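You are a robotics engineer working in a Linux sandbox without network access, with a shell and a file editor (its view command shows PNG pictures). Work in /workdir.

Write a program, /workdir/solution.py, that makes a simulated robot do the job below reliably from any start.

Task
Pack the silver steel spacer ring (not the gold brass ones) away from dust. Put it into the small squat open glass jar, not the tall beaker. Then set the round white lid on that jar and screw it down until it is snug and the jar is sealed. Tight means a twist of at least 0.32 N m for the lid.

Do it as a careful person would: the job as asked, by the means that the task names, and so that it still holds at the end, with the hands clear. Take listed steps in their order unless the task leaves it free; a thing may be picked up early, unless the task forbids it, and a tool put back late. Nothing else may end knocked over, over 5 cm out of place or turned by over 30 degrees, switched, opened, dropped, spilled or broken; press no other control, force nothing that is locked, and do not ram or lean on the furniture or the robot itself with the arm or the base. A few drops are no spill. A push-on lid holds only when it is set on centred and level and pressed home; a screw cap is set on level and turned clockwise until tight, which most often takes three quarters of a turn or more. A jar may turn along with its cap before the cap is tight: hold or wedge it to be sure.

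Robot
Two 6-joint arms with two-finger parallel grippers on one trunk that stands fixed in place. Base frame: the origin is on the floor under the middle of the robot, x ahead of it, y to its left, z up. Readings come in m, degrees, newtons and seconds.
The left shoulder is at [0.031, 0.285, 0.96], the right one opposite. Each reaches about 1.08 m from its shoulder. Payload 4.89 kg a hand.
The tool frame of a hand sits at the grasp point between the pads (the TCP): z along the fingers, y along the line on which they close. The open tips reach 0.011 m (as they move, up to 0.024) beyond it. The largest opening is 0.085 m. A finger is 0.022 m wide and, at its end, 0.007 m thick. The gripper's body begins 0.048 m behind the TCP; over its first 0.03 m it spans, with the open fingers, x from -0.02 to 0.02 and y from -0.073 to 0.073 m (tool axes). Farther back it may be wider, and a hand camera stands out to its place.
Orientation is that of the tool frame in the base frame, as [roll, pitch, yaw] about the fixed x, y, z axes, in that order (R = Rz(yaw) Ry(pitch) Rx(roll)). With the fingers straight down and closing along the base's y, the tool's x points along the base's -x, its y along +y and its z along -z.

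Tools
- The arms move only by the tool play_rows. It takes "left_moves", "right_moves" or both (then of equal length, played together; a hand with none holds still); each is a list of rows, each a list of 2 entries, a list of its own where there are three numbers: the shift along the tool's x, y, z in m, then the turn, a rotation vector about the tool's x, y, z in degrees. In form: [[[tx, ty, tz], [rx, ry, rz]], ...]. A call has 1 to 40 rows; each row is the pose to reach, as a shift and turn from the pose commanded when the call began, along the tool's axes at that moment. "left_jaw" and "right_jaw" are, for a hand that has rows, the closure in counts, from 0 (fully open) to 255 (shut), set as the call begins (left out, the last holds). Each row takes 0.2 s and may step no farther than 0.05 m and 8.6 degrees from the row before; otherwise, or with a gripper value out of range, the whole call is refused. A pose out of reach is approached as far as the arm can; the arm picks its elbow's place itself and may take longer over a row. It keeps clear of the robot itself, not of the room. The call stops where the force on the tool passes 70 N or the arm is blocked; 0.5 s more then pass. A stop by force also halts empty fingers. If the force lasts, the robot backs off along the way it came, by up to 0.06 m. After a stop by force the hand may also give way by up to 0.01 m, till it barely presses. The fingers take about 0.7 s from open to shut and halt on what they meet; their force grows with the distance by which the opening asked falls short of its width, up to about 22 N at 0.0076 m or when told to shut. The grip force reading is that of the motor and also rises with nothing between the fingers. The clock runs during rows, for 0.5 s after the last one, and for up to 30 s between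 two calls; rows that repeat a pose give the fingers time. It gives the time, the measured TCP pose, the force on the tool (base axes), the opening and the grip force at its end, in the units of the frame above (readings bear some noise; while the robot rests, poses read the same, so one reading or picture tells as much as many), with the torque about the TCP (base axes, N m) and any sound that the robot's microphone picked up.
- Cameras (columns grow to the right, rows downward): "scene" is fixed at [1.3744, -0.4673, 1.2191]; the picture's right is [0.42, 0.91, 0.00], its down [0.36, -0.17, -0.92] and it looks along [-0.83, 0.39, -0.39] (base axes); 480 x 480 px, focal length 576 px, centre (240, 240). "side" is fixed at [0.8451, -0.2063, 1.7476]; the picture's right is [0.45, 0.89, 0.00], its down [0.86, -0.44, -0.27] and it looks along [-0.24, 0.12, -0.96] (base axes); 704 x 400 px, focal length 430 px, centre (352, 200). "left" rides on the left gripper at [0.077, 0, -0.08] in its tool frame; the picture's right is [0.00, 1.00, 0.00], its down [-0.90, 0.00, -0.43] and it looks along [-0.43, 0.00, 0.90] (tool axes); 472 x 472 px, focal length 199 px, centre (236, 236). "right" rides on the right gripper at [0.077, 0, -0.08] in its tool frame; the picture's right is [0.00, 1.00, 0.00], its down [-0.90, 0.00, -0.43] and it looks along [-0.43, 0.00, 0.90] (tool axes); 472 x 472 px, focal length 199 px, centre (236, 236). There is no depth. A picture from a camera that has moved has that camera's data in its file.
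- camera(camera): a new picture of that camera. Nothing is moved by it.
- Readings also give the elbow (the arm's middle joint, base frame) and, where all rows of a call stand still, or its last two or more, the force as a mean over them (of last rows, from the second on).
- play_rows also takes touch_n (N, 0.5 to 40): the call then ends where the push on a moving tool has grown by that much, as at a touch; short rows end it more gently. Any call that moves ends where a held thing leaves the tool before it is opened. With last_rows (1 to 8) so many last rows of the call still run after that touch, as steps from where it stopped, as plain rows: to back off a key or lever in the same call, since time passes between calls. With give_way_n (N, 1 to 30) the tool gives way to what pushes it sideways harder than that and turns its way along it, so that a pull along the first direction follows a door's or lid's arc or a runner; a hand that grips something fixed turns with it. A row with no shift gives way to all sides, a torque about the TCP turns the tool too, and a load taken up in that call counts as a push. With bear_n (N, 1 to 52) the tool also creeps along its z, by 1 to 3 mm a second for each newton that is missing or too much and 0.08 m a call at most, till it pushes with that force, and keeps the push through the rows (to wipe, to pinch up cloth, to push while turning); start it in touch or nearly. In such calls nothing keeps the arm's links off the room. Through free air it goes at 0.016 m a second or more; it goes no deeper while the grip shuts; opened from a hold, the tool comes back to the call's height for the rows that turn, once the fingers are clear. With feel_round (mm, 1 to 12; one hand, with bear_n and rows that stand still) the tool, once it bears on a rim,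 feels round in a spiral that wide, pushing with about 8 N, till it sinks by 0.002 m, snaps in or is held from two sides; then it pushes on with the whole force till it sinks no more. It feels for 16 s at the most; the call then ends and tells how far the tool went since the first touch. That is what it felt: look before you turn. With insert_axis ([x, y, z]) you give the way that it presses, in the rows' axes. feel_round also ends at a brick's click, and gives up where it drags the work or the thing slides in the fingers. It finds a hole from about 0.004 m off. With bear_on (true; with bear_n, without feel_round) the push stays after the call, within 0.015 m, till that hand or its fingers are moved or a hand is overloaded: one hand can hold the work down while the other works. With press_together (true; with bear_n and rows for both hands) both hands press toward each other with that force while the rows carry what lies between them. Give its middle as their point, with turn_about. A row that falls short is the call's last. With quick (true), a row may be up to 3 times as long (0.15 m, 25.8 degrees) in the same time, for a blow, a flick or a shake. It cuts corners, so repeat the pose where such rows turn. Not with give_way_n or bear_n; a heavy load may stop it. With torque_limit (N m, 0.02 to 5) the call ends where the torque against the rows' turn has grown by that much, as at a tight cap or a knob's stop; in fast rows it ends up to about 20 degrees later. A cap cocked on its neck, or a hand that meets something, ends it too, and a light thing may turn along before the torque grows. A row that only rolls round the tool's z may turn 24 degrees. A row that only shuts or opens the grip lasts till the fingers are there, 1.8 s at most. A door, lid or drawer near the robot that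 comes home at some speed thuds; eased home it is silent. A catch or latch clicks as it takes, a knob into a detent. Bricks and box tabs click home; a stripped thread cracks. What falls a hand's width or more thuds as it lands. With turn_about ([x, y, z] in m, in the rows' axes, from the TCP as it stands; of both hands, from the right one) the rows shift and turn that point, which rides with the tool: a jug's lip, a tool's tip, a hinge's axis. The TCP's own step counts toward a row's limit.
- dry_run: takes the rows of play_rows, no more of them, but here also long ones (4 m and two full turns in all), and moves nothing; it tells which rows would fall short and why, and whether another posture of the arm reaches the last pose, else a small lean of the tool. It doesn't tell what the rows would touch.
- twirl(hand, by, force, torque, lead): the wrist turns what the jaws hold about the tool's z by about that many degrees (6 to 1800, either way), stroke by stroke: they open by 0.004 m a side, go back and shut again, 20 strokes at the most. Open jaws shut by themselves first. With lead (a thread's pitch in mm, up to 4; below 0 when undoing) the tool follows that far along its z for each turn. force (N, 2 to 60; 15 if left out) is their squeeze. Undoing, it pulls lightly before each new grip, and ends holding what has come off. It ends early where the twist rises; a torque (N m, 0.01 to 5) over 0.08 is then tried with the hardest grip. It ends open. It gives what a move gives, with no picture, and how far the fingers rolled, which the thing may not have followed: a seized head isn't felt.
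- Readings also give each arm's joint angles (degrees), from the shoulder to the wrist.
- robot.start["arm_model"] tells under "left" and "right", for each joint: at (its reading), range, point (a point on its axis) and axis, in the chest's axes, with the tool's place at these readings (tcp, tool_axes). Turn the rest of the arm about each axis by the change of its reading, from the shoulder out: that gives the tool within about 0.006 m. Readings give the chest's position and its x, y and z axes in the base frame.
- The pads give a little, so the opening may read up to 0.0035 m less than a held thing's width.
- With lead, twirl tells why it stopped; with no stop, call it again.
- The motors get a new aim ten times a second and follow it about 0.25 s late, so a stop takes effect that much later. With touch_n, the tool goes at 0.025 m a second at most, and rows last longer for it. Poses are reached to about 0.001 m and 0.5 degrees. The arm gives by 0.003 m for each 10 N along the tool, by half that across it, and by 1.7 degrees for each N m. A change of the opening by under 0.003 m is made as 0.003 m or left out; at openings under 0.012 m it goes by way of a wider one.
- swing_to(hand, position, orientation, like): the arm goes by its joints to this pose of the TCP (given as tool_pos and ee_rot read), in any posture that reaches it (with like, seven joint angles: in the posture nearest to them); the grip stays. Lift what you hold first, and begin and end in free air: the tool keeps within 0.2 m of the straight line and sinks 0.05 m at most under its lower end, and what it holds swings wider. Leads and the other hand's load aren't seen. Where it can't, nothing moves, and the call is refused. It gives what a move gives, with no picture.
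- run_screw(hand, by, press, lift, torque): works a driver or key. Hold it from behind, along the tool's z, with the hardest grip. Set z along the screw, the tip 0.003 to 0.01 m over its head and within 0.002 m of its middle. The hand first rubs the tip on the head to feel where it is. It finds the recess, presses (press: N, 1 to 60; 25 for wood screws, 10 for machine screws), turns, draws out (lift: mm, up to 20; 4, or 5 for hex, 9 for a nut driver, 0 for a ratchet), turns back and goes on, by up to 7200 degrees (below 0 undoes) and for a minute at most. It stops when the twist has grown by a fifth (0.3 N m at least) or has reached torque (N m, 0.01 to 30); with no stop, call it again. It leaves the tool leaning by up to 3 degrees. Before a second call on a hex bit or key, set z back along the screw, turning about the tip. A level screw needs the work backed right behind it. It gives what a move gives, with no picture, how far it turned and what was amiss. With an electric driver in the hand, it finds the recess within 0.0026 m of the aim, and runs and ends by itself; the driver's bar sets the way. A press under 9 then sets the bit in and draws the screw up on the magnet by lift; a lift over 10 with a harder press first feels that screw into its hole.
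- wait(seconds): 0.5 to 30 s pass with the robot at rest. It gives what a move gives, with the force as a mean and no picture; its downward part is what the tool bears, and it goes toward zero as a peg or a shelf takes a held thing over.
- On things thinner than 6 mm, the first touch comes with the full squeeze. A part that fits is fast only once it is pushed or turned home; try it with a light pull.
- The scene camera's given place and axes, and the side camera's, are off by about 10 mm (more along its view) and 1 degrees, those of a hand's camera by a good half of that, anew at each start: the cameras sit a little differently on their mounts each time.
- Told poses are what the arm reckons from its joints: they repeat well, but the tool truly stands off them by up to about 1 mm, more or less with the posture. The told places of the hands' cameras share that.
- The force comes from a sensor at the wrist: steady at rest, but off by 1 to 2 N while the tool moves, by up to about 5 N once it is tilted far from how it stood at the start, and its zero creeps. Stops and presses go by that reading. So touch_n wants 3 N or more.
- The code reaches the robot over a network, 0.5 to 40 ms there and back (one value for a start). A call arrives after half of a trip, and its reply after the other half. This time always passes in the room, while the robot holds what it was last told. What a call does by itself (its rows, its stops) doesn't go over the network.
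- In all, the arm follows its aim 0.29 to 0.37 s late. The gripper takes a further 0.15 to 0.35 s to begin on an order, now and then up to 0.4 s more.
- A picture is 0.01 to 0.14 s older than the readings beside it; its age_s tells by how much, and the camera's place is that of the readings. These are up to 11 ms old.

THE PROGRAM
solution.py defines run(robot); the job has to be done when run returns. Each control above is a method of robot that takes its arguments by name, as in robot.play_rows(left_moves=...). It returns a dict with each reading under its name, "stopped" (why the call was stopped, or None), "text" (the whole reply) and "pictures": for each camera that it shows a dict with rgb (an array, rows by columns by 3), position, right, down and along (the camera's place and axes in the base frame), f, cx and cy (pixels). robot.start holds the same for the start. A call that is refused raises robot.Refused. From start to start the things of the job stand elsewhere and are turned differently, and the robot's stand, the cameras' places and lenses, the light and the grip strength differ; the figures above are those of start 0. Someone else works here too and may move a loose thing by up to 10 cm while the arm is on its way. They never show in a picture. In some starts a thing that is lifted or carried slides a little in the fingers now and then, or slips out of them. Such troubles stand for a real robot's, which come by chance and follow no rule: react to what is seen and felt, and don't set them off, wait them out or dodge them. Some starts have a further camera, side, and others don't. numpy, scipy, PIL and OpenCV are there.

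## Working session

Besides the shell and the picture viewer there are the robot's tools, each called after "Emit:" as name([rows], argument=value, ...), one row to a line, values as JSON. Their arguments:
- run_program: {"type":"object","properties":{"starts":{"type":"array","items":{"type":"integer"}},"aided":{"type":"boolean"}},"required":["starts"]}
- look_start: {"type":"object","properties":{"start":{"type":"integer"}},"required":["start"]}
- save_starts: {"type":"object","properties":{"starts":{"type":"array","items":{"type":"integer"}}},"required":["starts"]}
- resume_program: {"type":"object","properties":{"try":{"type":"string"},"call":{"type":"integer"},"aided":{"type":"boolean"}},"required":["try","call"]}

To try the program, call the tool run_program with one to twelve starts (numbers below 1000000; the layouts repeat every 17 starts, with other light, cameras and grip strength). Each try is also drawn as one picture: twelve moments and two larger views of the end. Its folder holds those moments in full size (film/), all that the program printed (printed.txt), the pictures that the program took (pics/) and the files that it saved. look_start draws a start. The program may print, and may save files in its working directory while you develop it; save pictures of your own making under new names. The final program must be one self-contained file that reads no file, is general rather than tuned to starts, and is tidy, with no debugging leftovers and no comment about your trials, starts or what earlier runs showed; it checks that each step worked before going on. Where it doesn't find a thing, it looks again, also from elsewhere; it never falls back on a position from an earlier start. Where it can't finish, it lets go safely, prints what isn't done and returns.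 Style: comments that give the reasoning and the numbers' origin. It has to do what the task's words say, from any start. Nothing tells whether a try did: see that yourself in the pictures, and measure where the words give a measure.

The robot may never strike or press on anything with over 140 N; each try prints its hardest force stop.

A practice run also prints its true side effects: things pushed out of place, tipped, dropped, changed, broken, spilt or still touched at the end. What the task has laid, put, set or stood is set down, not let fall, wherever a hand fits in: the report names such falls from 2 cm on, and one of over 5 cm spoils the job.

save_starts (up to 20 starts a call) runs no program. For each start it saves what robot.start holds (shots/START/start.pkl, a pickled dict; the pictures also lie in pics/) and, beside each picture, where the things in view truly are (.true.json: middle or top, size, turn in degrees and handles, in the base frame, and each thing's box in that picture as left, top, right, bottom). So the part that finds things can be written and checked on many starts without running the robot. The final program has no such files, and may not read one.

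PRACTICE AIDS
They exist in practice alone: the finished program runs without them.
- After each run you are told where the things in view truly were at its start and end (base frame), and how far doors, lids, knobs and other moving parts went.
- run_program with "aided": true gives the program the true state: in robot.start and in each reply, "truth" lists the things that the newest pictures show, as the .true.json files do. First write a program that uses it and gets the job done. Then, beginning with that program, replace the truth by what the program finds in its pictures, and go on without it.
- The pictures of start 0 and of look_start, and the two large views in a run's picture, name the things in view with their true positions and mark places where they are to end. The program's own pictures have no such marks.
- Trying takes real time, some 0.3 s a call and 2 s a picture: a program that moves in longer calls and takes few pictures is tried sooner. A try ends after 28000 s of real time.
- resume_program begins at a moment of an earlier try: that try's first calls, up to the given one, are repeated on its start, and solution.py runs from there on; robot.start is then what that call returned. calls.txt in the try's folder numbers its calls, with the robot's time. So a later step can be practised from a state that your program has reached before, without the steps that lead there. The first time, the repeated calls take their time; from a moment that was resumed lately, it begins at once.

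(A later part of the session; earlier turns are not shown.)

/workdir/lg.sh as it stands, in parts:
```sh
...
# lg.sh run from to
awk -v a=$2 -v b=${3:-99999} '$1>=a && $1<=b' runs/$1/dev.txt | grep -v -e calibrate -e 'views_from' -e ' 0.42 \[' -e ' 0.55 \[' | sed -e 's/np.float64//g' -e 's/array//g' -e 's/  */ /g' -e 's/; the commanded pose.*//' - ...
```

```bash
cd /workdir; f(){ grep -v -e calibrate -e views_from -e '> travel' -e '> let_go' -e '> forget' runs/$1/dev.txt | awk -v a=$2 -v b=$3 '$1>=a && $1<=b' | grep -v -e ' play ' -e 'see lid 9 0.42' -e 'see jar 9 0.42' -e 'see steel spacer 9 0.42' -e '0.42 \[\]'| sed -e 's/np.float64//g;s/array//g;s/  */ /g;s/ jar \[.*//' -e "s/[(',)]//g" | cut -c1-150; }; grep -n -m1 '> pack' runs/019_start*/dev.txt; echo; t=$(grep -m1 '> pack' runs/019_start0/dev.txt | awk '{print $1}'); f 019_start0 $t 420 | head -12; echo; t=$(grep -m1 '> pack' runs/019_start4/dev.txt | awk '{print $1}'); f 019_start4 $t 2000 | grep -v 'upturned lid 9 0.42'| head -34; grep -A12 -m2 'grasp.*on its edge' runs/019_start4/dev.txt | grep play | tail -6 | sed 's/  */ /g' | cut -c1-160
```

```text
runs/019_start0/dev.txt:162: 361.4 > pack
runs/019_start2/dev.txt:160: 394.8 > pack
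runs/019_start4/dev.txt:107: 273.8 > pack
runs/019_start7/dev.txt:218: 433.7 > pack

 361.4 > pack
 361.4 > scan [ 0.799 -0.4984]
 385.4 see spacer on its edge 9 0.42 [0.91 1.057 -0.422 0.88 1.110 -0.421 0.87 0.983 -0.399 0.86 1.058 -0.510]
 385.4 > scan [0.82 0.04]

 273.8 > pack
 273.8 > scan [ 0.8002 -0.1802]
 297.6 see spacer on its edge 9 0.42 [0.88 1.153 0.005 0.86 1.116 -0.149 0.83 1.038 -0.353 0.77 1.106 -0.362]
 297.6 see steel spacer 9 0.01 [0.29 ERR -9.4 -1.3]
 297.6 > scan [ 1.0377 -0.3525]
 337.4 see spacer on its edge 9 0.42 [0.92 1.332 -0.155 0.92 1.108 -0.371 0.87 1.105 -0.299 0.87 1.101 -0.195]
 337.4 > scan [ 1.3324 -0.1547]
 337.4 > scan [0.88 0.02]
 380.4 see spacer on its edge 9 0.42 [0.93 ERR -1.2 1.4 0.87 1.117 -0.143 0.86 1.155 -0.000 0.78 1.152 -0.236]
 380.4 > scan [ 0.7978 -0.1796]
 423.1 see spacer on its edge 9 0.42 [0.86 1.116 -0.150 0.82 1.038 -0.353 0.79 1.105 -0.363 0.76 1.100 -0.291]
 423.1 see steel spacer 9 0.01 [0.28 ERR -9.0 -1.9]
 423.1 > scan [ 1.0378 -0.3529]
 457.2 see spacer on its edge 9 0.42 [0.92 1.108 -0.371 0.92 1.332 -0.155 0.87 1.101 -0.195 0.87 1.032 -0.351]
 457.2 see spacer on its edge 9 0.01 [0.86 1.032 -0.351]
 457.2 = plan_carry right [ 1.0285 -0.3516 0.7884 -164.9181 0.  20. ] 0.0021 cpu 0.2
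 457.2 > grasp right spacer on its edge [ 1.0285 -0.3516 0.7884 -164.9181 0. 20. ]
 472.4 see spacer on its edge 1 0.008 [0.89 1.032 -0.351]
 473.9 = sight spacer on its edge [ 1.0282 -0.352  0.7884 -164.9181 0.  20. ] cer [ 0.799 -0.181 0.773] y-162 t90
 477.6 = feel_down 0.009773659987669547 cpu 0.0
 477.6 ! grasp Hitchthe fingers did not come down beside the spacer on its edge
 477.6 ! pack Hitchthe fingers did not come down beside the spacer on its edge
 480.0 > pack
 480.0 > scan [ 1.0318 -0.351 ]
 504.2 see spacer on its edge 9 0.42 [0.92 1.107 -0.372 0.91 1.332 -0.155 0.88 1.105 -0.299 0.86 1.033 -0.351]
 504.2 see spacer on its edge 9 0.01 [0.86 1.032 -0.351]
 504.2 = plan_carry right [ 1.0286 -0.3505 0.7884 -4.9285 0.  -20. ] 0.0064 cpu 0.2
 504.2 > grasp right spacer on its edge [ 1.0286 -0.3505 0.7884 -4.9285 0. -20. ]
 527.6 see spacer on its edge 1 0.008 [0.81 1.035 -0.350]
 529.1 = sight spacer on its edge [ 1.031  -0.3499 0.7884 -4.9285 0.  -20. ] cer [ 0.799 -0.181 0.773] y-162 t90
 535.4 = feel_down -0.00012941520222120584 cpu 0.0
 537.9 ! grasp Hitchthe jaws missed the spacer on its edge
 537.9 ! pack Hitchthe jaws missed the spacer on its edge
 541.5 > pack
 473.9 play r 4 {} [ 1.0208 -0.3536 0.8233] [179.9, -20.2, 15.2] F [0.2, -1.4, -0.3] Tz 0.1 w 0.038 0.1 
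 475.9 play r 7 {'touch_n': 5} [ 1.0281 -0.3517 0.8036] [-179.7, -20.0, 14.5] F [0.5, -1.4, 0.4] Tz 0.11 w 0.038 0.0 
 477.6 play r 6 {'touch_n': 5} [ 1.0288 -0.3522 0.7944] [-179.9, -19.5, 15.1] F [0.4, -0.7, 0.6] Tz 0.07 w 0.038 0.0 ["stopped in row 6 (right hand): the force 
 480.0 play r 9 {} [ 1.0015 -0.3599 0.8895] [180.0, -19.5, 15.1] F [0.5, -0.6, -0.4] Tz 0.06 w 0.038 0.0 
 481.5 play r 1 {'right_jaw': 0} [ 1.0016 -0.3599 0.8894] [180.0, -19.5, 15.1] F [0.4, -0.7, -0.2] Tz 0.06 w 0.0851 0.1 
 484.8 play r 13 {} [ 0.948 -0.3567 0.9889] [166.9, -15.2, 45.9] F [0.7, -0.8, -0.2] Tz 0.07 w 0.0851 0.1 
```

```bash
cd /workdir; cat > f.sh <<'E'
#!/bin/bash
grep -v -e calibrate -e views_from -e '> travel' -e '> let_go' -e '> forget' -e ' 9 0.42' -e ' 7 0.55' runs/$1/dev.txt | awk -v a=$2 -v b=${3:-9999} '$1>=a && $1<=b' | grep -v -e "${X:- play }" | sed -e 's/np.float64//g;s/array//g;s/  */ /g' -e "s/[(',)]//g" -e 's/; the commanded.*//;s/stopped in row/row/;s/ cpu .*//;s/the force on the tool changed.*/TOUCH/' | cut -c1-${W:-150}
E
chmod +x f.sh; W=130 ./f.sh 019_start2 394 | grep -A3 'grasp' | grep -v -e '^--' -e '! pack' | head -16; t=$(grep -m1 '> turn_over' runs/019_start2/dev.txt | awk '{print $1}'); X=zzz W=200 ./f.sh 019_start2 $t | head -60 | sed -e 's/ cer .* lid / lid /'
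```

```text
 454.9 > grasp right spacer on its edge [ 0.9805 -0.2999 0.7879 -1.5809 0. -10. ]
 473.2 see spacer on its edge 1 0.008 [0.78 0.982 -0.296]
 474.7 = sight spacer on its edge [ 0.9803 -0.2963 0.7879 -1.5809 0.  -10. ] cer [ 0.757 -0.1 0.773] y-155 t90 jar [0.801 0.032 0.
 480.9 = feel_down -4.5632702575293393e-05
 483.3 ! grasp Hitchthe jaws missed the spacer on its edge
 487.0 > pack
 487.0 > scan [ 0.9822 -0.2964]
 513.4 > grasp right spacer on its edge [ 0.9793 -0.296 0.7879 -1.3373 0. -10. ]
 534.0 see spacer on its edge 1 0.008 [0.76 0.982 -0.295]
 535.5 = sight spacer on its edge [ 0.9804 -0.2945 0.7879 -1.3373 0.  -10. ] cer [ 0.757 -0.1 0.773] y-155 t90 jar [0.801 0.032 0.
 541.9 = feel_down -4.6622862702294654e-05
 544.3 ! grasp Hitchthe jaws missed the spacer on its edge
 548.0 > pack
 548.0 > scan [ 0.9822 -0.2945]
 574.5 > grasp right spacer on its edge [ 0.98 -0.2929 0.7879 -46.2221 0. -10. ]
 597.4 see spacer on its edge 1 0.008 [0.79 0.983 -0.294]
1158.0 ! pack Stuckthe steel spacer was not found
1158.0 > turn_over
1158.0 > carry upturned lid [0.9 0.16]
1158.0 = plan_carry left [ 0.8999 0.03  0.7863 14.1488 0.  -10. ] 0.0156
1158.0 > grasp left upturned lid [ 0.8999 0.03 0.7863 14.1488 0. -10. ]
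1172.5 play l 1 {left_jaw: 90} [0.9192 0.401 0.9899] [173.1 -7.5 39.4] F [0.6 -1.2 -0.3] Tz 0.02 w 0.0552 0.0 
1179.3 play l 31 {} [0.917 0.0352 0.8354] [179.8 10.1 -166.0] F [1.1 -0.7 -0.1] Tz 0.02 w 0.0552 0.1 
1179.3 see lid 1 0.008 []
1179.3 = sight upturned lid None lid [0.9 0.03 0.766] y-90 t0
1179.3 ! grasp Hitchthe upturned lid has been moved
1179.3 ! carry Hitchthe upturned lid has been moved
1179.3 ! turn_over Hitchthe upturned lid has been moved
1181.4 play l 7 {} [0.9104 0.0332 0.8896] [179.8 10.1 -166.0] F [1.1 -1.0 -0.9] Tz -0.01 w 0.0552 0.1 
1181.4 > scan [0.9014 0.0304]
1182.8 play l 1 {left_jaw: 0} [0.9104 0.0332 0.8896] [179.8 10.1 -166.0] F [1.0 -0.9 -1.0] Tz -0.01 w 0.0851 0.1 
1188.1 play l 23 {} [0.8653 0.0478 0.9903] [-173.6 -7.8 -65.2] F [0.7 -1.7 -0.6] Tz 0.0 w 0.0851 0.0 
1207.2 see lid 9 0.01 [0.68 ERR 1.4 0.3]
1207.2 > turn_over
1207.2 > carry upturned lid [0.9 0.18]
1207.2 = plan_carry left [ 0.8999 0.0307 0.7863 -15.8578 0.  -10. ] 0.0165
1207.2 > grasp left upturned lid [ 0.8999 0.0307 0.7863 -15.8578 0. -10. ]
1223.9 play l 1 {left_jaw: 90} [0.8648 0.0476 0.9891] [173.5 -7.5 15.6] F [1.2 -2.0 0.3] Tz 0.0 w 0.0552 0.0 
1230.6 play l 30 {} [0.9182 0.0255 0.8365] [179.8 9.8 163.7] F [0.6 -1.8 0.4] Tz 0.04 w 0.0552 0.0 
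1230.6 see lid 1 0.008 [0.43 ERR 1.6 -0.1]
1232.0 play l 4 {} [0.8937 0.0318 0.8363] [-179.9 10.2 164.2] F [1.2 -1.8 0.1] Tz 0.01 w 0.0552 0.0 
1232.0 = sight upturned lid [ 0.9001 0.0303 0.7863 -15.8578 0.  -10. ] lid [0.9 0.03 0.766] y-90 t0
1234.6 play l 10 {touch_n: 5} [0.9 0.0305 0.8014] [-179.9 10.2 164.2] F [1.6 -2.0 1.0] Tz 0.02 w 0.0552 0.0 
1236.4 play l 6 {touch_n: 5} [0.9 0.0303 0.7861] [179.8 9.8 164.2] F [0.7 -1.7 0.7] Tz 0.02 w 0.0552 0.0 
1238.8 play l 13 {touch_n: 4} [0.8998 0.0305 0.7818] [179.9 9.8 164.2] F [0.9 -2.0 1.5] Tz 0.05 w 0.0552 0.1 ["row 9 left hand: TOUCH
1238.8 = feel_down 0.0004930744178264224
1240.2 play l 4 {} [0.901 0.0304 0.7867] [-179.9 10.2 164.2] F [1.4 -2.1 0.4] Tz 0.02 w 0.0552 0.1 
1242.0 play l 1 {left_jaw: 255} [0.901 0.0303 0.7867] [-179.9 10.2 164.2] F [1.4 -1.9 0.4] Tz 0.01 w 0.0436 28.8 
1243.6 play l 5 {} [0.9002 0.0307 0.8066] [-179.9 10.2 164.2] F [0.8 -1.8 -0.4] Tz 0.03 w 0.0436 29.5 
1243.6 > set_down left [0.9 0.18]
1246.7 play l 12 {} [0.8991 0.1802 0.8065] [-179.9 10.1 173.2] F [0.8 -1.9 0.3] Tz 0.04 w 0.0436 28.3 
1248.5 play l 6 {touch_n: 5} [0.8997 0.1796 0.7918] [-179.9 10.1 173.2] F [0.3 -1.7 0.6] Tz 0.04 w 0.0436 28.4 
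1251.1 play l 15 {touch_n: 4} [0.8996 0.18 0.7868] [-179.9 10.1 172.7] F [1.4 -1.5 0.7] Tz 0.04 w 0.0436 28.5 ["row 10 left hand: TOUCH
1251.1 = feel_down 0.0005927402772332169
1251.1 > release left 0.07
1252.5 play l 1 {left_jaw: 90} [0.8995 0.1799 0.7868] [179.7 10.4 172.6] F [0.9 -2.0 0.7] Tz 0.05 w 0.0557 0.0 
1254.5 play l 7 {} [0.8887 0.1811 0.8562] [179.7 10.4 172.6] F [1.5 -1.6 0.0] Tz 0.03 w 0.0557 0.1 
1254.5 > grasp left upturned lid [ 0.9016 0.1857 0.7871 -105.949 0. -35. ]
1255.3 play l 1 {left_jaw: 90} [0.8888 0.1811 0.8562] [179.7 10.4 172.6] F [1.4 -1.9 0.1] Tz 0.04 w 0.0557 0.1 
1261.9 play l 29 {} [0.8857 0.1272 0.8226] [-179.8 35.1 74.5] F [0.7 -4.8 1.8] Tz -0.17 w 0.0557 0.1 
1261.9 see lid 1 0.008 [0.46 ERR 1.5 -0.1]
1263.7 play l 6 {} [0.9046 0.1988 0.8222] [-179.8 35.0 74.0] F [1.5 -5.5 0.7] Tz -0.27 w 0.0557 0.0 
1263.7 = sight upturned lid [ 0.901  0.1857 0.7871 -105.949  0.  -35. ] lid [0.898 0.18 0.766] y-82 t0
1265.8 play l 7 {touch_n: 5} [0.9016 0.1858 0.802 ] [-179.8 35.0 74.0] F [1.0 -4.5 1.2] Tz -0.18 w 0.0557 0.0 
1267.6 play l 6 {touch_n: 5} [0.9015 0.1861 0.7878] [179.6 35.3 73.7] F [1.5 -4.6 1.8] Tz -0.23 w 0.0557 0.0 
1269.8 play l 14 {touch_n: 4} [0.9007 0.1854 0.7829] [179.5 34.9 74.1] F [1.9 -4.7 2.4] Tz -0.24 w 0.0557 0.1 ["row 9 left hand: TOUCH
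1269.8 = feel_down 0.00047129805565582217
1271.2 play l 4 {} [0.9009 0.1862 0.7879] [-179.7 35.1 74.2] F [1.4 -4.9 1.3] Tz -0.22 w 0.0557 0.1 
1273.1 play l 1 {left_jaw: 255} [0.9009 0.1862 0.7879] [-179.7 35.1 74.2] F [1.5 -4.5 1.4] Tz -0.22 w 0.0431 28.3 
1277.7 play l 20 {} [0.8934 0.1599 0.7943] [-179.9 -55.3 74.0] F [1.5 3.6 1.5] Tz 0.0 w 0.0431 28.5 
1278.9 play l 3 {touch_n: 5} [0.894 0.1609 0.7937] [179.8 -54.6 74.2] F [1.9 3.5 1.6] Tz 0.05 w 0.0431 29.1 
1281.2 play l 14 {touch_n: 4} [0.8941 0.1606 0.7891] [-179.9 -55.4 74.0] F [1.7 3.8 2.1] Tz 0.02 w 0.0431 28.6 ["row 9 left hand: TOUCH
1281.2 = feel_down 0.0004236615797726939
1282.5 play l 1 {left_jaw: 90} [0.8941 0.1607 0.7891] [-179.9 -55.4 74.0] F [1.5 3.5 1.0] Tz 0.03 w 0.0552 0.0 
1286.7 play l 18 {} [0.9039 0.1985 0.7956] [-180.0 35.4 74.0] F [1.7 -5.3 1.2] Tz -0.26 w 0.0552 0.1 
1288.9 play l 1 {left_jaw: 255} [0.9039 0.1985 0.7958] [-180.0 35.4 74.0] F [1.8 -5.1 1.2] Tz -0.26 w 0.0436 28.9 
```

```bash
cd /workdir && ls && wc -l src/* && cat src/a_head.py
```

```text
__pycache__
build.sh
cal2.py
cal_all.py
cnt.txt
data
dv.py
ed.py
exlib.py
f.sh
lg.sh
main.py
mont.py
p1.py
p2.py
p3.py
p4.py
p5.py
pics
probe1.py
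probe2.py
probe3.py
runs
shots
solution.py
src
src_015
src_018
st.py
st2.py
start0
t1.py
t10.py
t11.py
t12.py
t13.py
t14.py
t15.py
t16.py
t17.py
t2.py
t3.py
t4.py
t5.py
t6.py
t7.py
t8.py
t9.py
v
vis.py
  123 src/a_head.py
  404 src/b_vision.py
  170 src/c_arm.py
  757 src/d_job.py
   97 src/z_dev.py
 1551 total
"""Pack the steel spacer in the small glass jar and screw the lid down.

The hand cameras map the bench and find the three things by their round edges. One hand lowers
the spacer into the jar and sets the lid on. Then one hand holds the jar from the side while the
other turns the lid until its wrist feels the twist that the task asks for, with a margin.

Lengths are in metres and angles in degrees. Heights count from the bench top. A pose is
(x, y, z, yaw, lean_x, lean_y): the tool points straight down, is leant by a level rotation vector
and then turned about the vertical. Such poses can be blended in a straight line.
"""
from collections import namedtuple
from itertools import chain, islice

import cv2
import numpy as np
from scipy.spatial import cKDTree
from scipy.spatial.distance import cdist
from scipy.spatial.transform import Rotation

# Radii and heights are those of the parts; `grip` is the height down to which the fingertips go.
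# The edges are the circles (radius, height) that each part shows from above. `sure` is the edge
# score (0 to 1) that lies between the part and its look-alikes.
Thing = namedtuple("Thing", "name radius height grip edges sure")
SPACER = Thing("steel spacer", 0.0125, 0.011, 0.003,
               ((0.0035, 0.012), (0.0118, 0.012), (0.013, 0.003)), 0.54)
LID = Thing("lid", 0.022, 0.013, 0.003, ((0.021, 0.013), (0.0225, 0.003)), 0.25)
JAR = Thing("jar", 0.026, 0.053, 0.016,
            ((0.019, 0.040), (0.0215, 0.042), (0.026, 0.026), (0.0185, 0.050), (0.0265, 0.004)), 0.42)
CAPPED = Thing("jar with its lid", 0.026, 0.060, 0.016, ((0.021, 0.059), (0.0225, 0.050)), 0.25)

# After a fall, the spacer may stand on its edge and the lid may lie open side up.
ON_EDGE = Thing("spacer on its edge", 0.0135, 0.025, 0.003, ((0.0125, 0.0125),), 0.35)
UPTURNED = Thing("upturned lid", 0.022, 0.013, 0.003, ((0.0195, 0.013), (0.0225, 0.013), (0.0225, 0.003)), 0.25)
FORMS = (SPACER, ON_EDGE), (LID, UPTURNED), (JAR,), (CAPPED,)

# A thing in a hand: the middle of its foot in the tool frame, the tilt that keeps it level, and
# the opening at which the jaws rest on it.
Load = namedtuple("Load", "thing foot tilt width")

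JAR_FLOOR = 0.004      # thickness of the jar's bottom
LID_SEAT = 0.0465      # the lid's lower rim as it rests on the start of the thread
PITCH = 0.004          # the lid sinks by this much in a full turn
TIGHT = 0.32           # N m, from the task
SNUG = 0.48            # N m aimed for: half as much again covers the sensor's error

LIFT = 0.02            # a carried thing clears the rings and the lid, which are 13 mm high
OPEN = 0.0852          # largest opening of the jaws
CAMERA = np.array([0.077, 0.0, -0.08])     # hand camera in the tool frame
DOWN = np.diag([-1.0, 1.0, -1.0])          # tool axes with the fingers straight down
UP = np.array([0.0, 0.0, 1.0])


class Hitch(Exception):
    """A step did not go as planned; it may work when tried afresh."""


class Stuck(Exception):
    """The job cannot be finished."""


def forms_of(thing):
    return next(forms for forms in FORMS if thing in forms)


def wrap(angle):
    return (angle + 180) % 360 - 180


def heading(vector):
    return np.degrees(np.arctan2(vector[1], vector[0]))


def direction(angle):
    return np.array([np.cos(np.radians(angle)), np.sin(np.radians(angle)), 0.0])


def turn(vector):
    return Rotation.from_rotvec(vector, degrees=True).as_matrix()


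def axes(pose):
    return turn(UP * pose[3]) @ turn([pose[4], pose[5], 0]) @ DOWN


def pose_of(position, frame, near_yaw):
    """The pose of a tool frame, with the yaw that lies within half a turn of near_yaw."""
    back = -frame[:, 2]
    lean = direction(heading(back) + 90) * np.degrees(np.arccos(np.clip(back[2], -1, 1)))
    yaw = near_yaw + wrap(heading(turn(-lean) @ -frame[:, 0]) - near_yaw)
    return np.r_[position, yaw, (turn(-UP * yaw) @ lean)[:2]]


def shifted(pose, shift):
    return np.r_[pose[:3] + shift, pose[3:]]


def above(pose, rise):
    """The pose `rise` higher on its line of approach: plumb for 15 mm, then along the fingers."""
    along = axes(pose)[:, 2]
    slope = along / along[2] if along[2] < -0.6 else UP          # a level hand rises plumb
    return shifted(pose, min(rise, 0.015) * UP + max(rise - 0.015, 0) * slope)


def spun(pose, angle):
    """The pose turned about the tool's own axis."""
    return np.r_[pose[:3], pose[3] + angle, (turn(-UP * angle) @ np.r_[pose[4:], 0])[:2]]


def pitched(pose, angle, point):
    """The pose with its tilt grown by an angle, about a level line through a point."""
    result = np.r_[pose[:5], pose[5] - angle]
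    result[:3] = point + axes(result) @ axes(pose).T @ (pose[:3] - point)
    return result


def between(poses, step, angle):
    """Poses along a chain of straight stretches, at most step and angle apart."""
    out = []
    for a, b in zip(poses, poses[1:]):
        swing = abs(b[3] - a[3]) + np.linalg.norm(b[4:] - a[4:])
        count = int(np.ceil(max(np.linalg.norm(b[:3] - a[:3]) / step, swing / angle, 1e-6)))
        out += list(np.linspace(a, b, count + 1)[1:])
    return out
```

```bash
cd /workdir && cat src/b_vision.py
```

```text
# ------------------------------------------------------------------------------------ pictures

class Grid:
    """A square raster on a level plane; rows run along x and columns along y."""

    def __init__(self, centre, reach, cell):
        half = int(round(reach / cell))
        self.corner = np.asarray(centre[:2]) - half * cell
        self.cell, self.size = cell, 2 * half + 1

    def place(self, index):
        return self.corner + self.cell * np.asarray(index)

    def index(self, place):
        steps = np.rint((np.asarray(place)[..., :2] - self.corner) / self.cell).astype(int)
        return tuple(np.clip(steps, 0, self.size - 1).T)

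    def distance(self, place):
        x, y = (self.corner - place[:2])[:, None] + self.cell * np.arange(self.size)
        return np.hypot(x[:, None], y[None, :])


def band(image, fine, coarse):
    return cv2.GaussianBlur(image, (0, 0), fine) - cv2.GaussianBlur(image, (0, 0), coarse)


def specks(mask, least):
    """The cells of a mask that lie in patches of fewer than `least` cells."""
    patches = cv2.connectedComponents(mask.astype(np.uint8))[1]
    return (np.bincount(patches.ravel()) < least)[patches] & (patches > 0)


def vertex(before, peak, after):
    """Where a parabola through three evenly spaced values has its top."""
    return 0.5 * (before - after) / min(before - 2 * peak + after, -1e-9)


class View:
    """One picture of a hand camera. `mount` is that camera's shift and turn off its told place."""

    def __init__(self, picture, mount, opening, holding):
        self.mount, self.rgb = mount, picture["rgb"]
        self.told_at = np.array(picture["position"])
        self.told_axes = np.column_stack([picture["right"], picture["down"], picture["along"]])
        self.lens = np.array([[picture["f"], 0, picture["cx"] - 0.5],
                              [0, picture["f"], picture["cy"] - 0.5], [0, 0, 1]])
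        # In the logarithm, contrast does not depend on exposure; 12 counts calm the dark grain.
        self.grey = np.log(self.rgb.astype(np.float32).mean(2) + 12)
        self.texture = band(self.grey, 0.7, 2.5)
        # Fingers and what they hold fill the lower half, but for a gap between open fingers.
        self.mask = np.zeros(self.grey.shape, np.uint8)
        self.mask[3:238 if holding else 256, 3:-3] = 1
        if opening == OPEN:
            cv2.fillPoly(self.mask, [np.array([[182, 255], [290, 255], [316, 388], [156, 388]])], 1)
        self.white = np.percentile(self.grey[self.mask > 0], 90)

    def camera(self):
        return (self.told_at + self.told_axes @ self.mount[:3],
                self.told_axes @ Rotation.from_rotvec(self.mount[3:]).as_matrix())

    def project(self, points):
        at, frame = self.camera()
        rays = (points - at) @ frame @ self.lens.T
        return rays[..., :2] / np.maximum(rays[..., 2:], 1e-6)

    def lift(self, pixels, z):
        """The points at the levels z that show at these pixels."""
        at, frame = self.camera()
        rays = np.c_[pixels, np.ones(len(pixels))] @ np.linalg.inv(self.lens).T @ frame.T
        return at + rays * ((z - at[2]) / np.minimum(rays[:, 2], -1e-6))[:, None]

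    def plane(self, z):
        """The homography from (x, y) on the level z to pixels."""
        at, frame = self.camera()
        return self.lens @ frame.T @ np.array([[1, 0, -at[0]], [0, 1, -at[1]], [0, 0, z - at[2]]])

    def flat(self, image, grid, z, method=cv2.INTER_LINEAR):
        """The image as a plan of the level z."""
        raster = np.array([[0, grid.cell, grid.corner[0]], [grid.cell, 0, grid.corner[1]], [0, 0, 1]])
        return cv2.warpPerspective(image, self.plane(z) @ raster, (grid.size, grid.size),
                                   flags=method | cv2.WARP_INVERSE_MAP, borderMode=cv2.BORDER_REPLICATE)

    def covers(self, grid, z):
        """The cells in view; beyond 58 degrees from the vertical they are too smeared to use."""
        at = self.camera()[0]
        steep = grid.distance(at) < (at[2] - z) * np.tan(np.radians(58))
        return steep & (self.flat(self.mask, grid, z, cv2.INTER_NEAREST) > 0)


def sweep(view, others, low, high):
    """Levels from low to high, and for each how well the other views match every pixel there."""
    eye = view.camera()[0][2]
    # Steps of 0.08 in inverse depth shift the picture by under a pixel on a 5 cm baseline.
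    levels = eye - 1 / np.arange(1 / (eye - low), 1 / (eye - high), 0.08)
    own = view.texture[:390]
    size, window = own.shape[::-1], (5, 5)
    power = cv2.blur(own * own, window) + 0.02 ** 2      # contrast under 2 % is grain
    scores = np.zeros((len(levels),) + own.shape, np.float32)
    for score, z in zip(scores, levels):
        count = np.zeros(own.shape, np.uint8)
        for other in others:
            warp = other.plane(z) @ np.linalg.inv(view.plane(z))
            seen = cv2.warpPerspective(other.mask, warp, size, flags=cv2.WARP_INVERSE_MAP)
            theirs = cv2.warpPerspective(other.texture, warp, size,
                                         flags=cv2.WARP_INVERSE_MAP | cv2.INTER_LINEAR)
            score += seen * 2 * cv2.blur(own * theirs, window) / (power + cv2.blur(theirs * theirs, window))
            count += seen
        score *= view.mask[:390] / np.maximum(count, 2).astype(np.float32)
    return levels, scores


def tie_points(first, second, z, reach):
    """Pixel pairs at which two views show the same patch of bench, up to `reach` cells apart."""
    grid = Grid((first.told_at + second.told_at) / 2, 0.55, 0.002)
    a, b = (band(view.flat(view.grey, grid, z), 0.8, 3) for view in (first, second))
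    half = 13                                            # a patch spans two of the bench's holes
    shared = (first.covers(grid, z) & second.covers(grid, z)).astype(np.uint8)
    shared = cv2.erode(shared, np.ones((2 * half + 5,) * 2), borderValue=0)
    wide, ties = half + reach, []
    for i, j in np.argwhere(shared[wide:-wide:22, wide:-wide:22]) * 22 + wide:
        fit = cv2.matchTemplate(b[i - wide:i + wide + 1, j - wide:j + wide + 1],
                                a[i - half:i + half + 1, j - half:j + half + 1], cv2.TM_CCOEFF_NORMED)
        u, v = np.unravel_index(fit.argmax(), fit.shape)
        if fit[u, v] > 0.7 and 0 < u < 2 * reach and 0 < v < 2 * reach:
            shift = np.array([u + vertex(*fit[u - 1:u + 2, v]), v + vertex(*fit[u, v - 1:v + 2])]) - reach
            ties.append([*first.project(np.r_[grid.place((i, j)), z]),
                         *second.project(np.r_[grid.place(shift + (i, j)), z])])
    return first, second, np.array(ties).reshape(-1, 4)


def edge_maps(views, grid, z):
    """Edge direction, edge density, brightness and number of views on the level z.

    The direction is a complex number of twice its angle, so that light-to-dark and dark-to-light
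    add up. Only edges that truly lie on this level fall on the same cells in all views.
    """
    edges, density, light, count = 0, 0, 0, 0
    for view in views:
        plan = cv2.GaussianBlur(view.flat(view.grey, grid, z), (0, 0), max(0.8, 0.0008 / grid.cell))
        seen = view.covers(grid, z)
        slope = (cv2.Sobel(plan, -1, 0, 1) + 1j * cv2.Sobel(plan, -1, 1, 0)) / (8000 * grid.cell)
        edge = seen * slope ** 2 / (abs(slope) ** 2 + 0.015 ** 2)     # 1.5 % a mm is a faint edge
        edges, density = edges + edge, density + abs(edge)
        light, count = light + seen * (plan - view.white), count + seen
    shared = np.maximum(count, 1).astype(np.float32)
    # Glare wipes an edge out in some views, so blank views weigh less than those that show it.
    return edges / (0.6 * density + 0.4 * shared), density / shared, light / shared, count


def likeness(thing, views, grid, z):
    """For each cell, how much the views look like this thing standing there on the level z."""
    maps = [edge_maps(views, grid, z + height) for _, height in thing.edges]
    half = int(0.03 / grid.cell)
    offset = np.add.outer(np.arange(-half, half + 1), 1j * np.arange(-half, half + 1))
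    distance = abs(offset) * grid.cell

    def mean(image, weights):
        return cv2.filter2D(np.float32(image), -1, weights / abs(weights).sum())

    rings = []
    for (radius, _), (edges, *_) in zip(thing.edges, maps):
        ring = np.maximum(0, 1 - abs(distance - radius) / grid.cell)
        rings.append(sum(cv2.filter2D(part(edges).copy(), -1, part(ring * np.exp(2j * np.angle(offset))) / ring.sum())
                         for part in (np.real, np.imag)))
    _, busy, light, count = maps[0]
    if thing is JAR:
        score = np.mean(rings, 0)
    elif thing is SPACER:       # both the bore and the outline must be there
        score = np.sqrt(np.maximum(rings[0], 0) * np.maximum(rings[1] + rings[2], 0) / 2)
    elif thing is ON_EDGE:      # its round side mirrors the room: a lone dark block on the bench
        around = (distance > 0.02) & (distance < 0.03)
        dark = np.clip((mean(light, around) - light - 0.1) / 0.3, 0, 1)
        score = mean(dark, np.maximum(0, 0.016 - distance)) - mean(dark, around)
    else:                       # the lid's disc is blank and at least 70 % as light as the bench
        disc = distance < (0.011 if thing is UPTURNED else 0.017)
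        score = (rings[0] + rings[1] + rings[0 if len(rings) == 2 else 2]) / 3
        score += np.minimum(0, mean(light, disc) + (0.55 if thing is UPTURNED else 0.35)) - mean(busy, disc)
    return score * (count >= min(3, len(views)))


def is_golden(views, place, z):
    """Whether a ring's top is redder than blue by a quarter, also against the bench round it."""
    grid = Grid(place, 0.03, 0.001)
    radius, tints = grid.distance(place), [0.0]
    top, bench = (radius > 0.0045) & (radius < 0.0105), radius > 0.02
    for view in views:
        if view.covers(grid, z + SPACER.height)[top].all():
            plan = view.flat(view.rgb, grid, z + SPACER.height) + 8.0
            warmth = np.log(plan[..., 0] / plan[..., 2])
            tints.append(warmth[top].mean() - max(0, np.median(warmth[bench])))
    return np.percentile(tints, 75) > 0.25


def is_hollow(views, place, z):
    """Whether a lid's far side is darker than its near side, as where the inner wall shows.

    The wall is a third darker than the disc; on the closed side the two are alike to 1 %.
    """
    grid = Grid(place, 0.025, 0.001)
    offsets = grid.place(np.moveaxis(np.indices((grid.size,) * 2), 0, -1)) - place
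    rim, shades = abs(grid.distance(place) - 0.017) < 0.002, []
    for view in views:
        if view.covers(grid, z + LID.height)[rim].all():
            far = offsets @ direction(heading(place - view.camera()[0][:2]))[:2]
            plan = view.flat(view.grey, grid, z + LID.height)
            shades.append(plan[rim & (far < -0.012)].mean() - plan[rim & (far > 0.012)].mean())
    return len(shades) > 0 and np.mean(shades) > 0.12


def sightings(thing, views, z, centre, reach, cell):
    """The few best (score, place) for a thing within reach of a centre, the best first."""
    grid = Grid(centre, reach + 0.03, cell)
    score = likeness(thing, views, grid, z)
    left, found = np.where(grid.distance(centre) <= reach, score, 0), []
    for _ in range(4):
        i, j = np.unravel_index(left.argmax(), left.shape)
        if left[i, j] <= 0.1:
            break
        fine = np.clip([vertex(*score[i - 1:i + 2, j]), vertex(*score[i, j - 1:j + 2])], -0.5, 0.5)
        place = grid.place(fine + (i, j))
        if thing in forms_of(SPACER):
            genuine = not is_golden(views, place, z)
        else:                   # a single steep view does not show the inner wall
            genuine = thing is JAR or len(views) == 1 or is_hollow(views, place, z) == (thing is UPTURNED)
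        if genuine:
            found.append((float(score[i, j]), place))
        left[grid.distance(place) < 0.03] = 0
    return found


# --------------------------------------------------------------------------------------- bench

class Bench:
    """What is known of the workplace: its level, its extent and what stands on it."""

    TALL = 0.21        # the close scans measure no higher; what reaches this may go on upward

    def __init__(self):
        self.mounts = {"left": np.zeros(6), "right": np.zeros(6)}
        self.z = None
        self.prior = None                          # expected level and its uncertainty
        self.felt = False
        self.ties, self.views = [], []
        self.grid = Grid((0.3, 0.0), 1.5, 0.004)
        self.bare = np.zeros((self.grid.size,) * 2, bool)
        self.heights = np.zeros(self.bare.shape, np.float32)
        self.inland = np.zeros_like(self.heights)
        self.places = {}                           # where the things of the job stand
        self.tree = None

    def guess_level(self, view, others):
        """Take the level on which most pixels of some parallel views agree as the bench top."""
        eye = view.camera()[0][2]
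        levels, scores = sweep(view, others, eye - 0.75, eye - 0.2)
        best = scores.argmax(0)[scores.max(0) > 0.7]
        votes = np.bincount(best, minlength=len(levels))
        if votes.max() > 1500:                     # about a hand's area of bench
            self.z = levels[best[abs(best - votes.argmax()) <= 1]].mean()
            self.prior = self.z, 0.02

    def felt_at(self, z):
        """A fingertip has touched the bench: that settles its level better than pictures do."""
        self.prior, self.felt = (z, 0.0002), True
        self.adjust(self.ties, (0.003, 0.001, 0.0007))

    def calibrate(self, views):
        """Fit the camera mounts and the level so that the bench looks the same from all views.

        The holes repeat every 25 mm, so neighbouring views, which differ least, go first.
        """
        near = [tie_points(a, b, self.z, 6) for a, b in zip(views, views[1:])]
        if sum(len(pixels) for _, _, pixels in near) < 30:
            return False
        self.adjust(self.ties + near, (0.008, 0.004, 0.002, 0.001, 0.001))
        pairs = list(zip(views, views[1:])) + list(zip(views, views[3:]))
        for view in views[::3] if self.views else ():
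            pairs.append((view, min(self.views, key=lambda old: np.linalg.norm(old.told_at - view.told_at))))
        self.ties += [tie_points(a, b, self.z, 4) for a, b in pairs]
        self.adjust(self.ties, (0.003, 0.002, 0.001, 0.0007, 0.0007))
        self.views += views
        return True

    def adjust(self, ties, tolerances):
        """Gauss-Newton steps; ties that miss by more than the step's tolerance count less."""
        def misses(values):
            self.mounts["left"][:], self.mounts["right"][:], self.z = values[:6], values[6:12], values[12]
            return np.concatenate([(a.lift(pixels[:, :2], self.z) - b.lift(pixels[:, 2:], self.z))[:, :2]
                                   for a, b, pixels in ties])

        values = np.r_[self.mounts["left"], self.mounts["right"], self.z]
        expected = np.r_[np.zeros(12), self.prior[0]]
        spread = np.r_[np.tile([0.005] * 3 + [0.009] * 3, 2), self.prior[1]]    # 5 mm, half a degree
        for tolerance in tolerances:
            miss = misses(values)
            weight = 500 / (1 + (miss ** 2).sum(1, keepdims=True) / tolerance ** 2)
            slopes = [((misses(values + step) - miss) * weight).ravel() / 1e-5 for step in 1e-5 * np.eye(13)]
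            values = values + np.linalg.lstsq(
                np.r_[np.transpose(slopes), np.diag(1 / spread)],
                np.r_[-(miss * weight).ravel(), (expected - values) / spread], rcond=None)[0]
        misses(values)
        self.tree = None

    def surface(self, views):
        """Points on the things in a run of views, kept where more views confirm than refute them."""
        depths = []
        for k, view in enumerate(views):
            others = views[max(0, k - 2):k] + views[k + 1:k + 3]
            levels, scores = sweep(view, others, self.z, view.camera()[0][2] - 0.09)
            best = scores.max(0)
            raised = best - scores[0] > 0.15
            # The contrast of the bench's edge spills over the dark floor beside it by 7 pixels.
            light = (view.grey > cv2.dilate(view.grey, np.ones((15, 15))) - 0.5)[:390]
            depth = np.where(raised, levels[scores.argmax(0)], self.z)
            depths.append((np.where(best > 0.5, depth, np.nan), raised | light))
        kept = []
        for view, (depth, usable) in zip(views, depths):
            pixels = np.argwhere(np.isfinite(depth) & usable)
            points = view.lift(pixels[:, ::-1], depth[tuple(pixels.T)])
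            points = points[np.linalg.norm(points - view.told_at, axis=1) < 0.75]
            agree, refute = np.zeros((2, len(points)))
            for other, (theirs, _) in zip(views, depths):
                if other is not view:
                    u, v = np.clip(np.rint(other.project(points)), 0, np.array(theirs.shape[::-1]) - 1).astype(int).T
                    agree += abs(theirs[v, u] - points[:, 2]) < 0.009      # one step of the sweep
                    refute += theirs[v, u] < points[:, 2] - 0.009
            kept.append(points[(agree >= 2) & (agree > refute)])
        return np.concatenate(kept)

    def chart(self, views, centre, robot):
        """Enter a scan in the map. `robot` holds the arms' spheres, which are no obstacles."""
        points = self.surface(views)
        apart, nearest = cKDTree(robot[:, :3]).query(points)
        own_stand = (points[:, 0] < 0.17) & (abs(points[:, 1]) < 0.6)
        points = points[(apart > robot[nearest, 3] + 0.04) & ~own_stand]
        raised = points[:, 2] > self.z + 0.004
        bare, heights = np.zeros_like(self.bare), np.zeros_like(self.heights)
        bare[self.grid.index(points[~raised])] = True
        np.maximum.at(heights, self.grid.index(points[raised]), points[raised, 2] - self.z)
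        # One hole taken for another leaves a speck: low at the scan's rim, or high in the air.
        solid = cv2.morphologyEx((heights > 0).astype(np.uint8), cv2.MORPH_OPEN, np.ones((3, 3)))
        heights[(heights < 0.02) & (solid == 0)] = 0
        for level, least in ((0.14, 16), (0.0, 6)):
            speck = specks(heights > level, least)
            heights[speck] = cv2.medianBlur(np.where(speck, 0, heights), 5)[speck]
        bare &= ~specks(cv2.dilate(bare.astype(np.uint8), np.ones((3, 3))), 200)
        # Low things may have been moved since; under tall ones, bench may show beneath an overhang.
        self.heights[bare & (self.heights < 0.07) | (self.grid.distance(centre) < 0.1)] = 0
        self.heights = np.maximum(self.heights, heights)
        self.bare |= bare
        self.outline()
        for thing, place in list(self.places.items()):
            self.put(thing, place)
        self.tree = None

    def put(self, thing, place):
        """Note where a thing stands; from then on its true shape counts, not the rough map."""
        covered = self.grid.distance(place) < thing.radius + 0.007
        self.heights[covered & (self.heights < thing.height + 0.02)] = 0
        self.bare |= covered & (self.grid.distance(place) < thing.radius)
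        self.places[thing] = place
        self.tree = None

    def outline(self):
        """Work out each cell's distance from the bench's edge, below zero outside it.

        The bench is the largest patch of the map once gaps of up to 4 cm are bridged. Blur and
        rounding make it two cells too wide.
        """
        top = cv2.morphologyEx((self.bare | (self.heights > 0)).astype(np.uint8), cv2.MORPH_CLOSE,
                               cv2.getStructuringElement(cv2.MORPH_ELLIPSE, (11, 11)))
        patches = cv2.connectedComponents(top)[1]
        top = patches == 1 + np.bincount(patches.ravel(), minlength=2)[1:].argmax()
        self.heights[~top] = 0
        inside, outside = (cv2.distanceTransform(part.astype(np.uint8), cv2.DIST_L2, 5) for part in (top, ~top))
        self.inland = (inside - outside - 2) * self.grid.cell

    def obstacles(self):
        """Points on all that is mapped, taken as solid down to the bench, and on the robot's stand."""
        heights = np.where(self.heights > self.TALL, 0.8, self.heights)
        around = cv2.erode(heights, np.ones((3, 3)))
        cells = np.argwhere(heights > 0)
        points = [np.c_[self.grid.place(cells), self.z + heights[heights > 0]]]
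        for height in np.r_[0.003:self.TALL:0.006, self.TALL:0.8:0.03]:
            wall = np.argwhere((heights > height) & (around < height))
            points.append(np.c_[self.grid.place(wall), np.full(len(wall), self.z + height)])
        # The front edge of the crossbar that carries the arms, and the mast between them.
        points.append([(0.15, y, 0.8) for y in np.arange(-0.55, 0.55, 0.01)])
        points.append([(0.06, 0.0, z) for z in np.arange(0.8, 1.6, 0.01)])
        return np.concatenate(points)

    def clearance(self, spheres, without=None):
        """The least gap between spheres (x, y, z, radius) and anything but the bench top."""
        if self.tree is None:
            self.tree = cKDTree(self.obstacles())
        # The map is a cell too fat, and mounts are slimmer at the foot than they look from above.
        slim = np.where(spheres[:, 2] < self.z + 0.03, 0.003, 0)
        gaps = [self.tree.query(spheres[:, :3], distance_upper_bound=0.15)[0] + slim]
        for thing, place in self.places.items():
            if thing is not without:
                aside = np.linalg.norm(spheres[:, :2] - place, axis=1) - thing.radius
                gaps.append(np.hypot(np.maximum(aside, 0), np.maximum(spheres[:, 2] - self.z - thing.height, 0)))
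        return min(0.08, (np.min(gaps, 0) - spheres[:, 3]).min())
```

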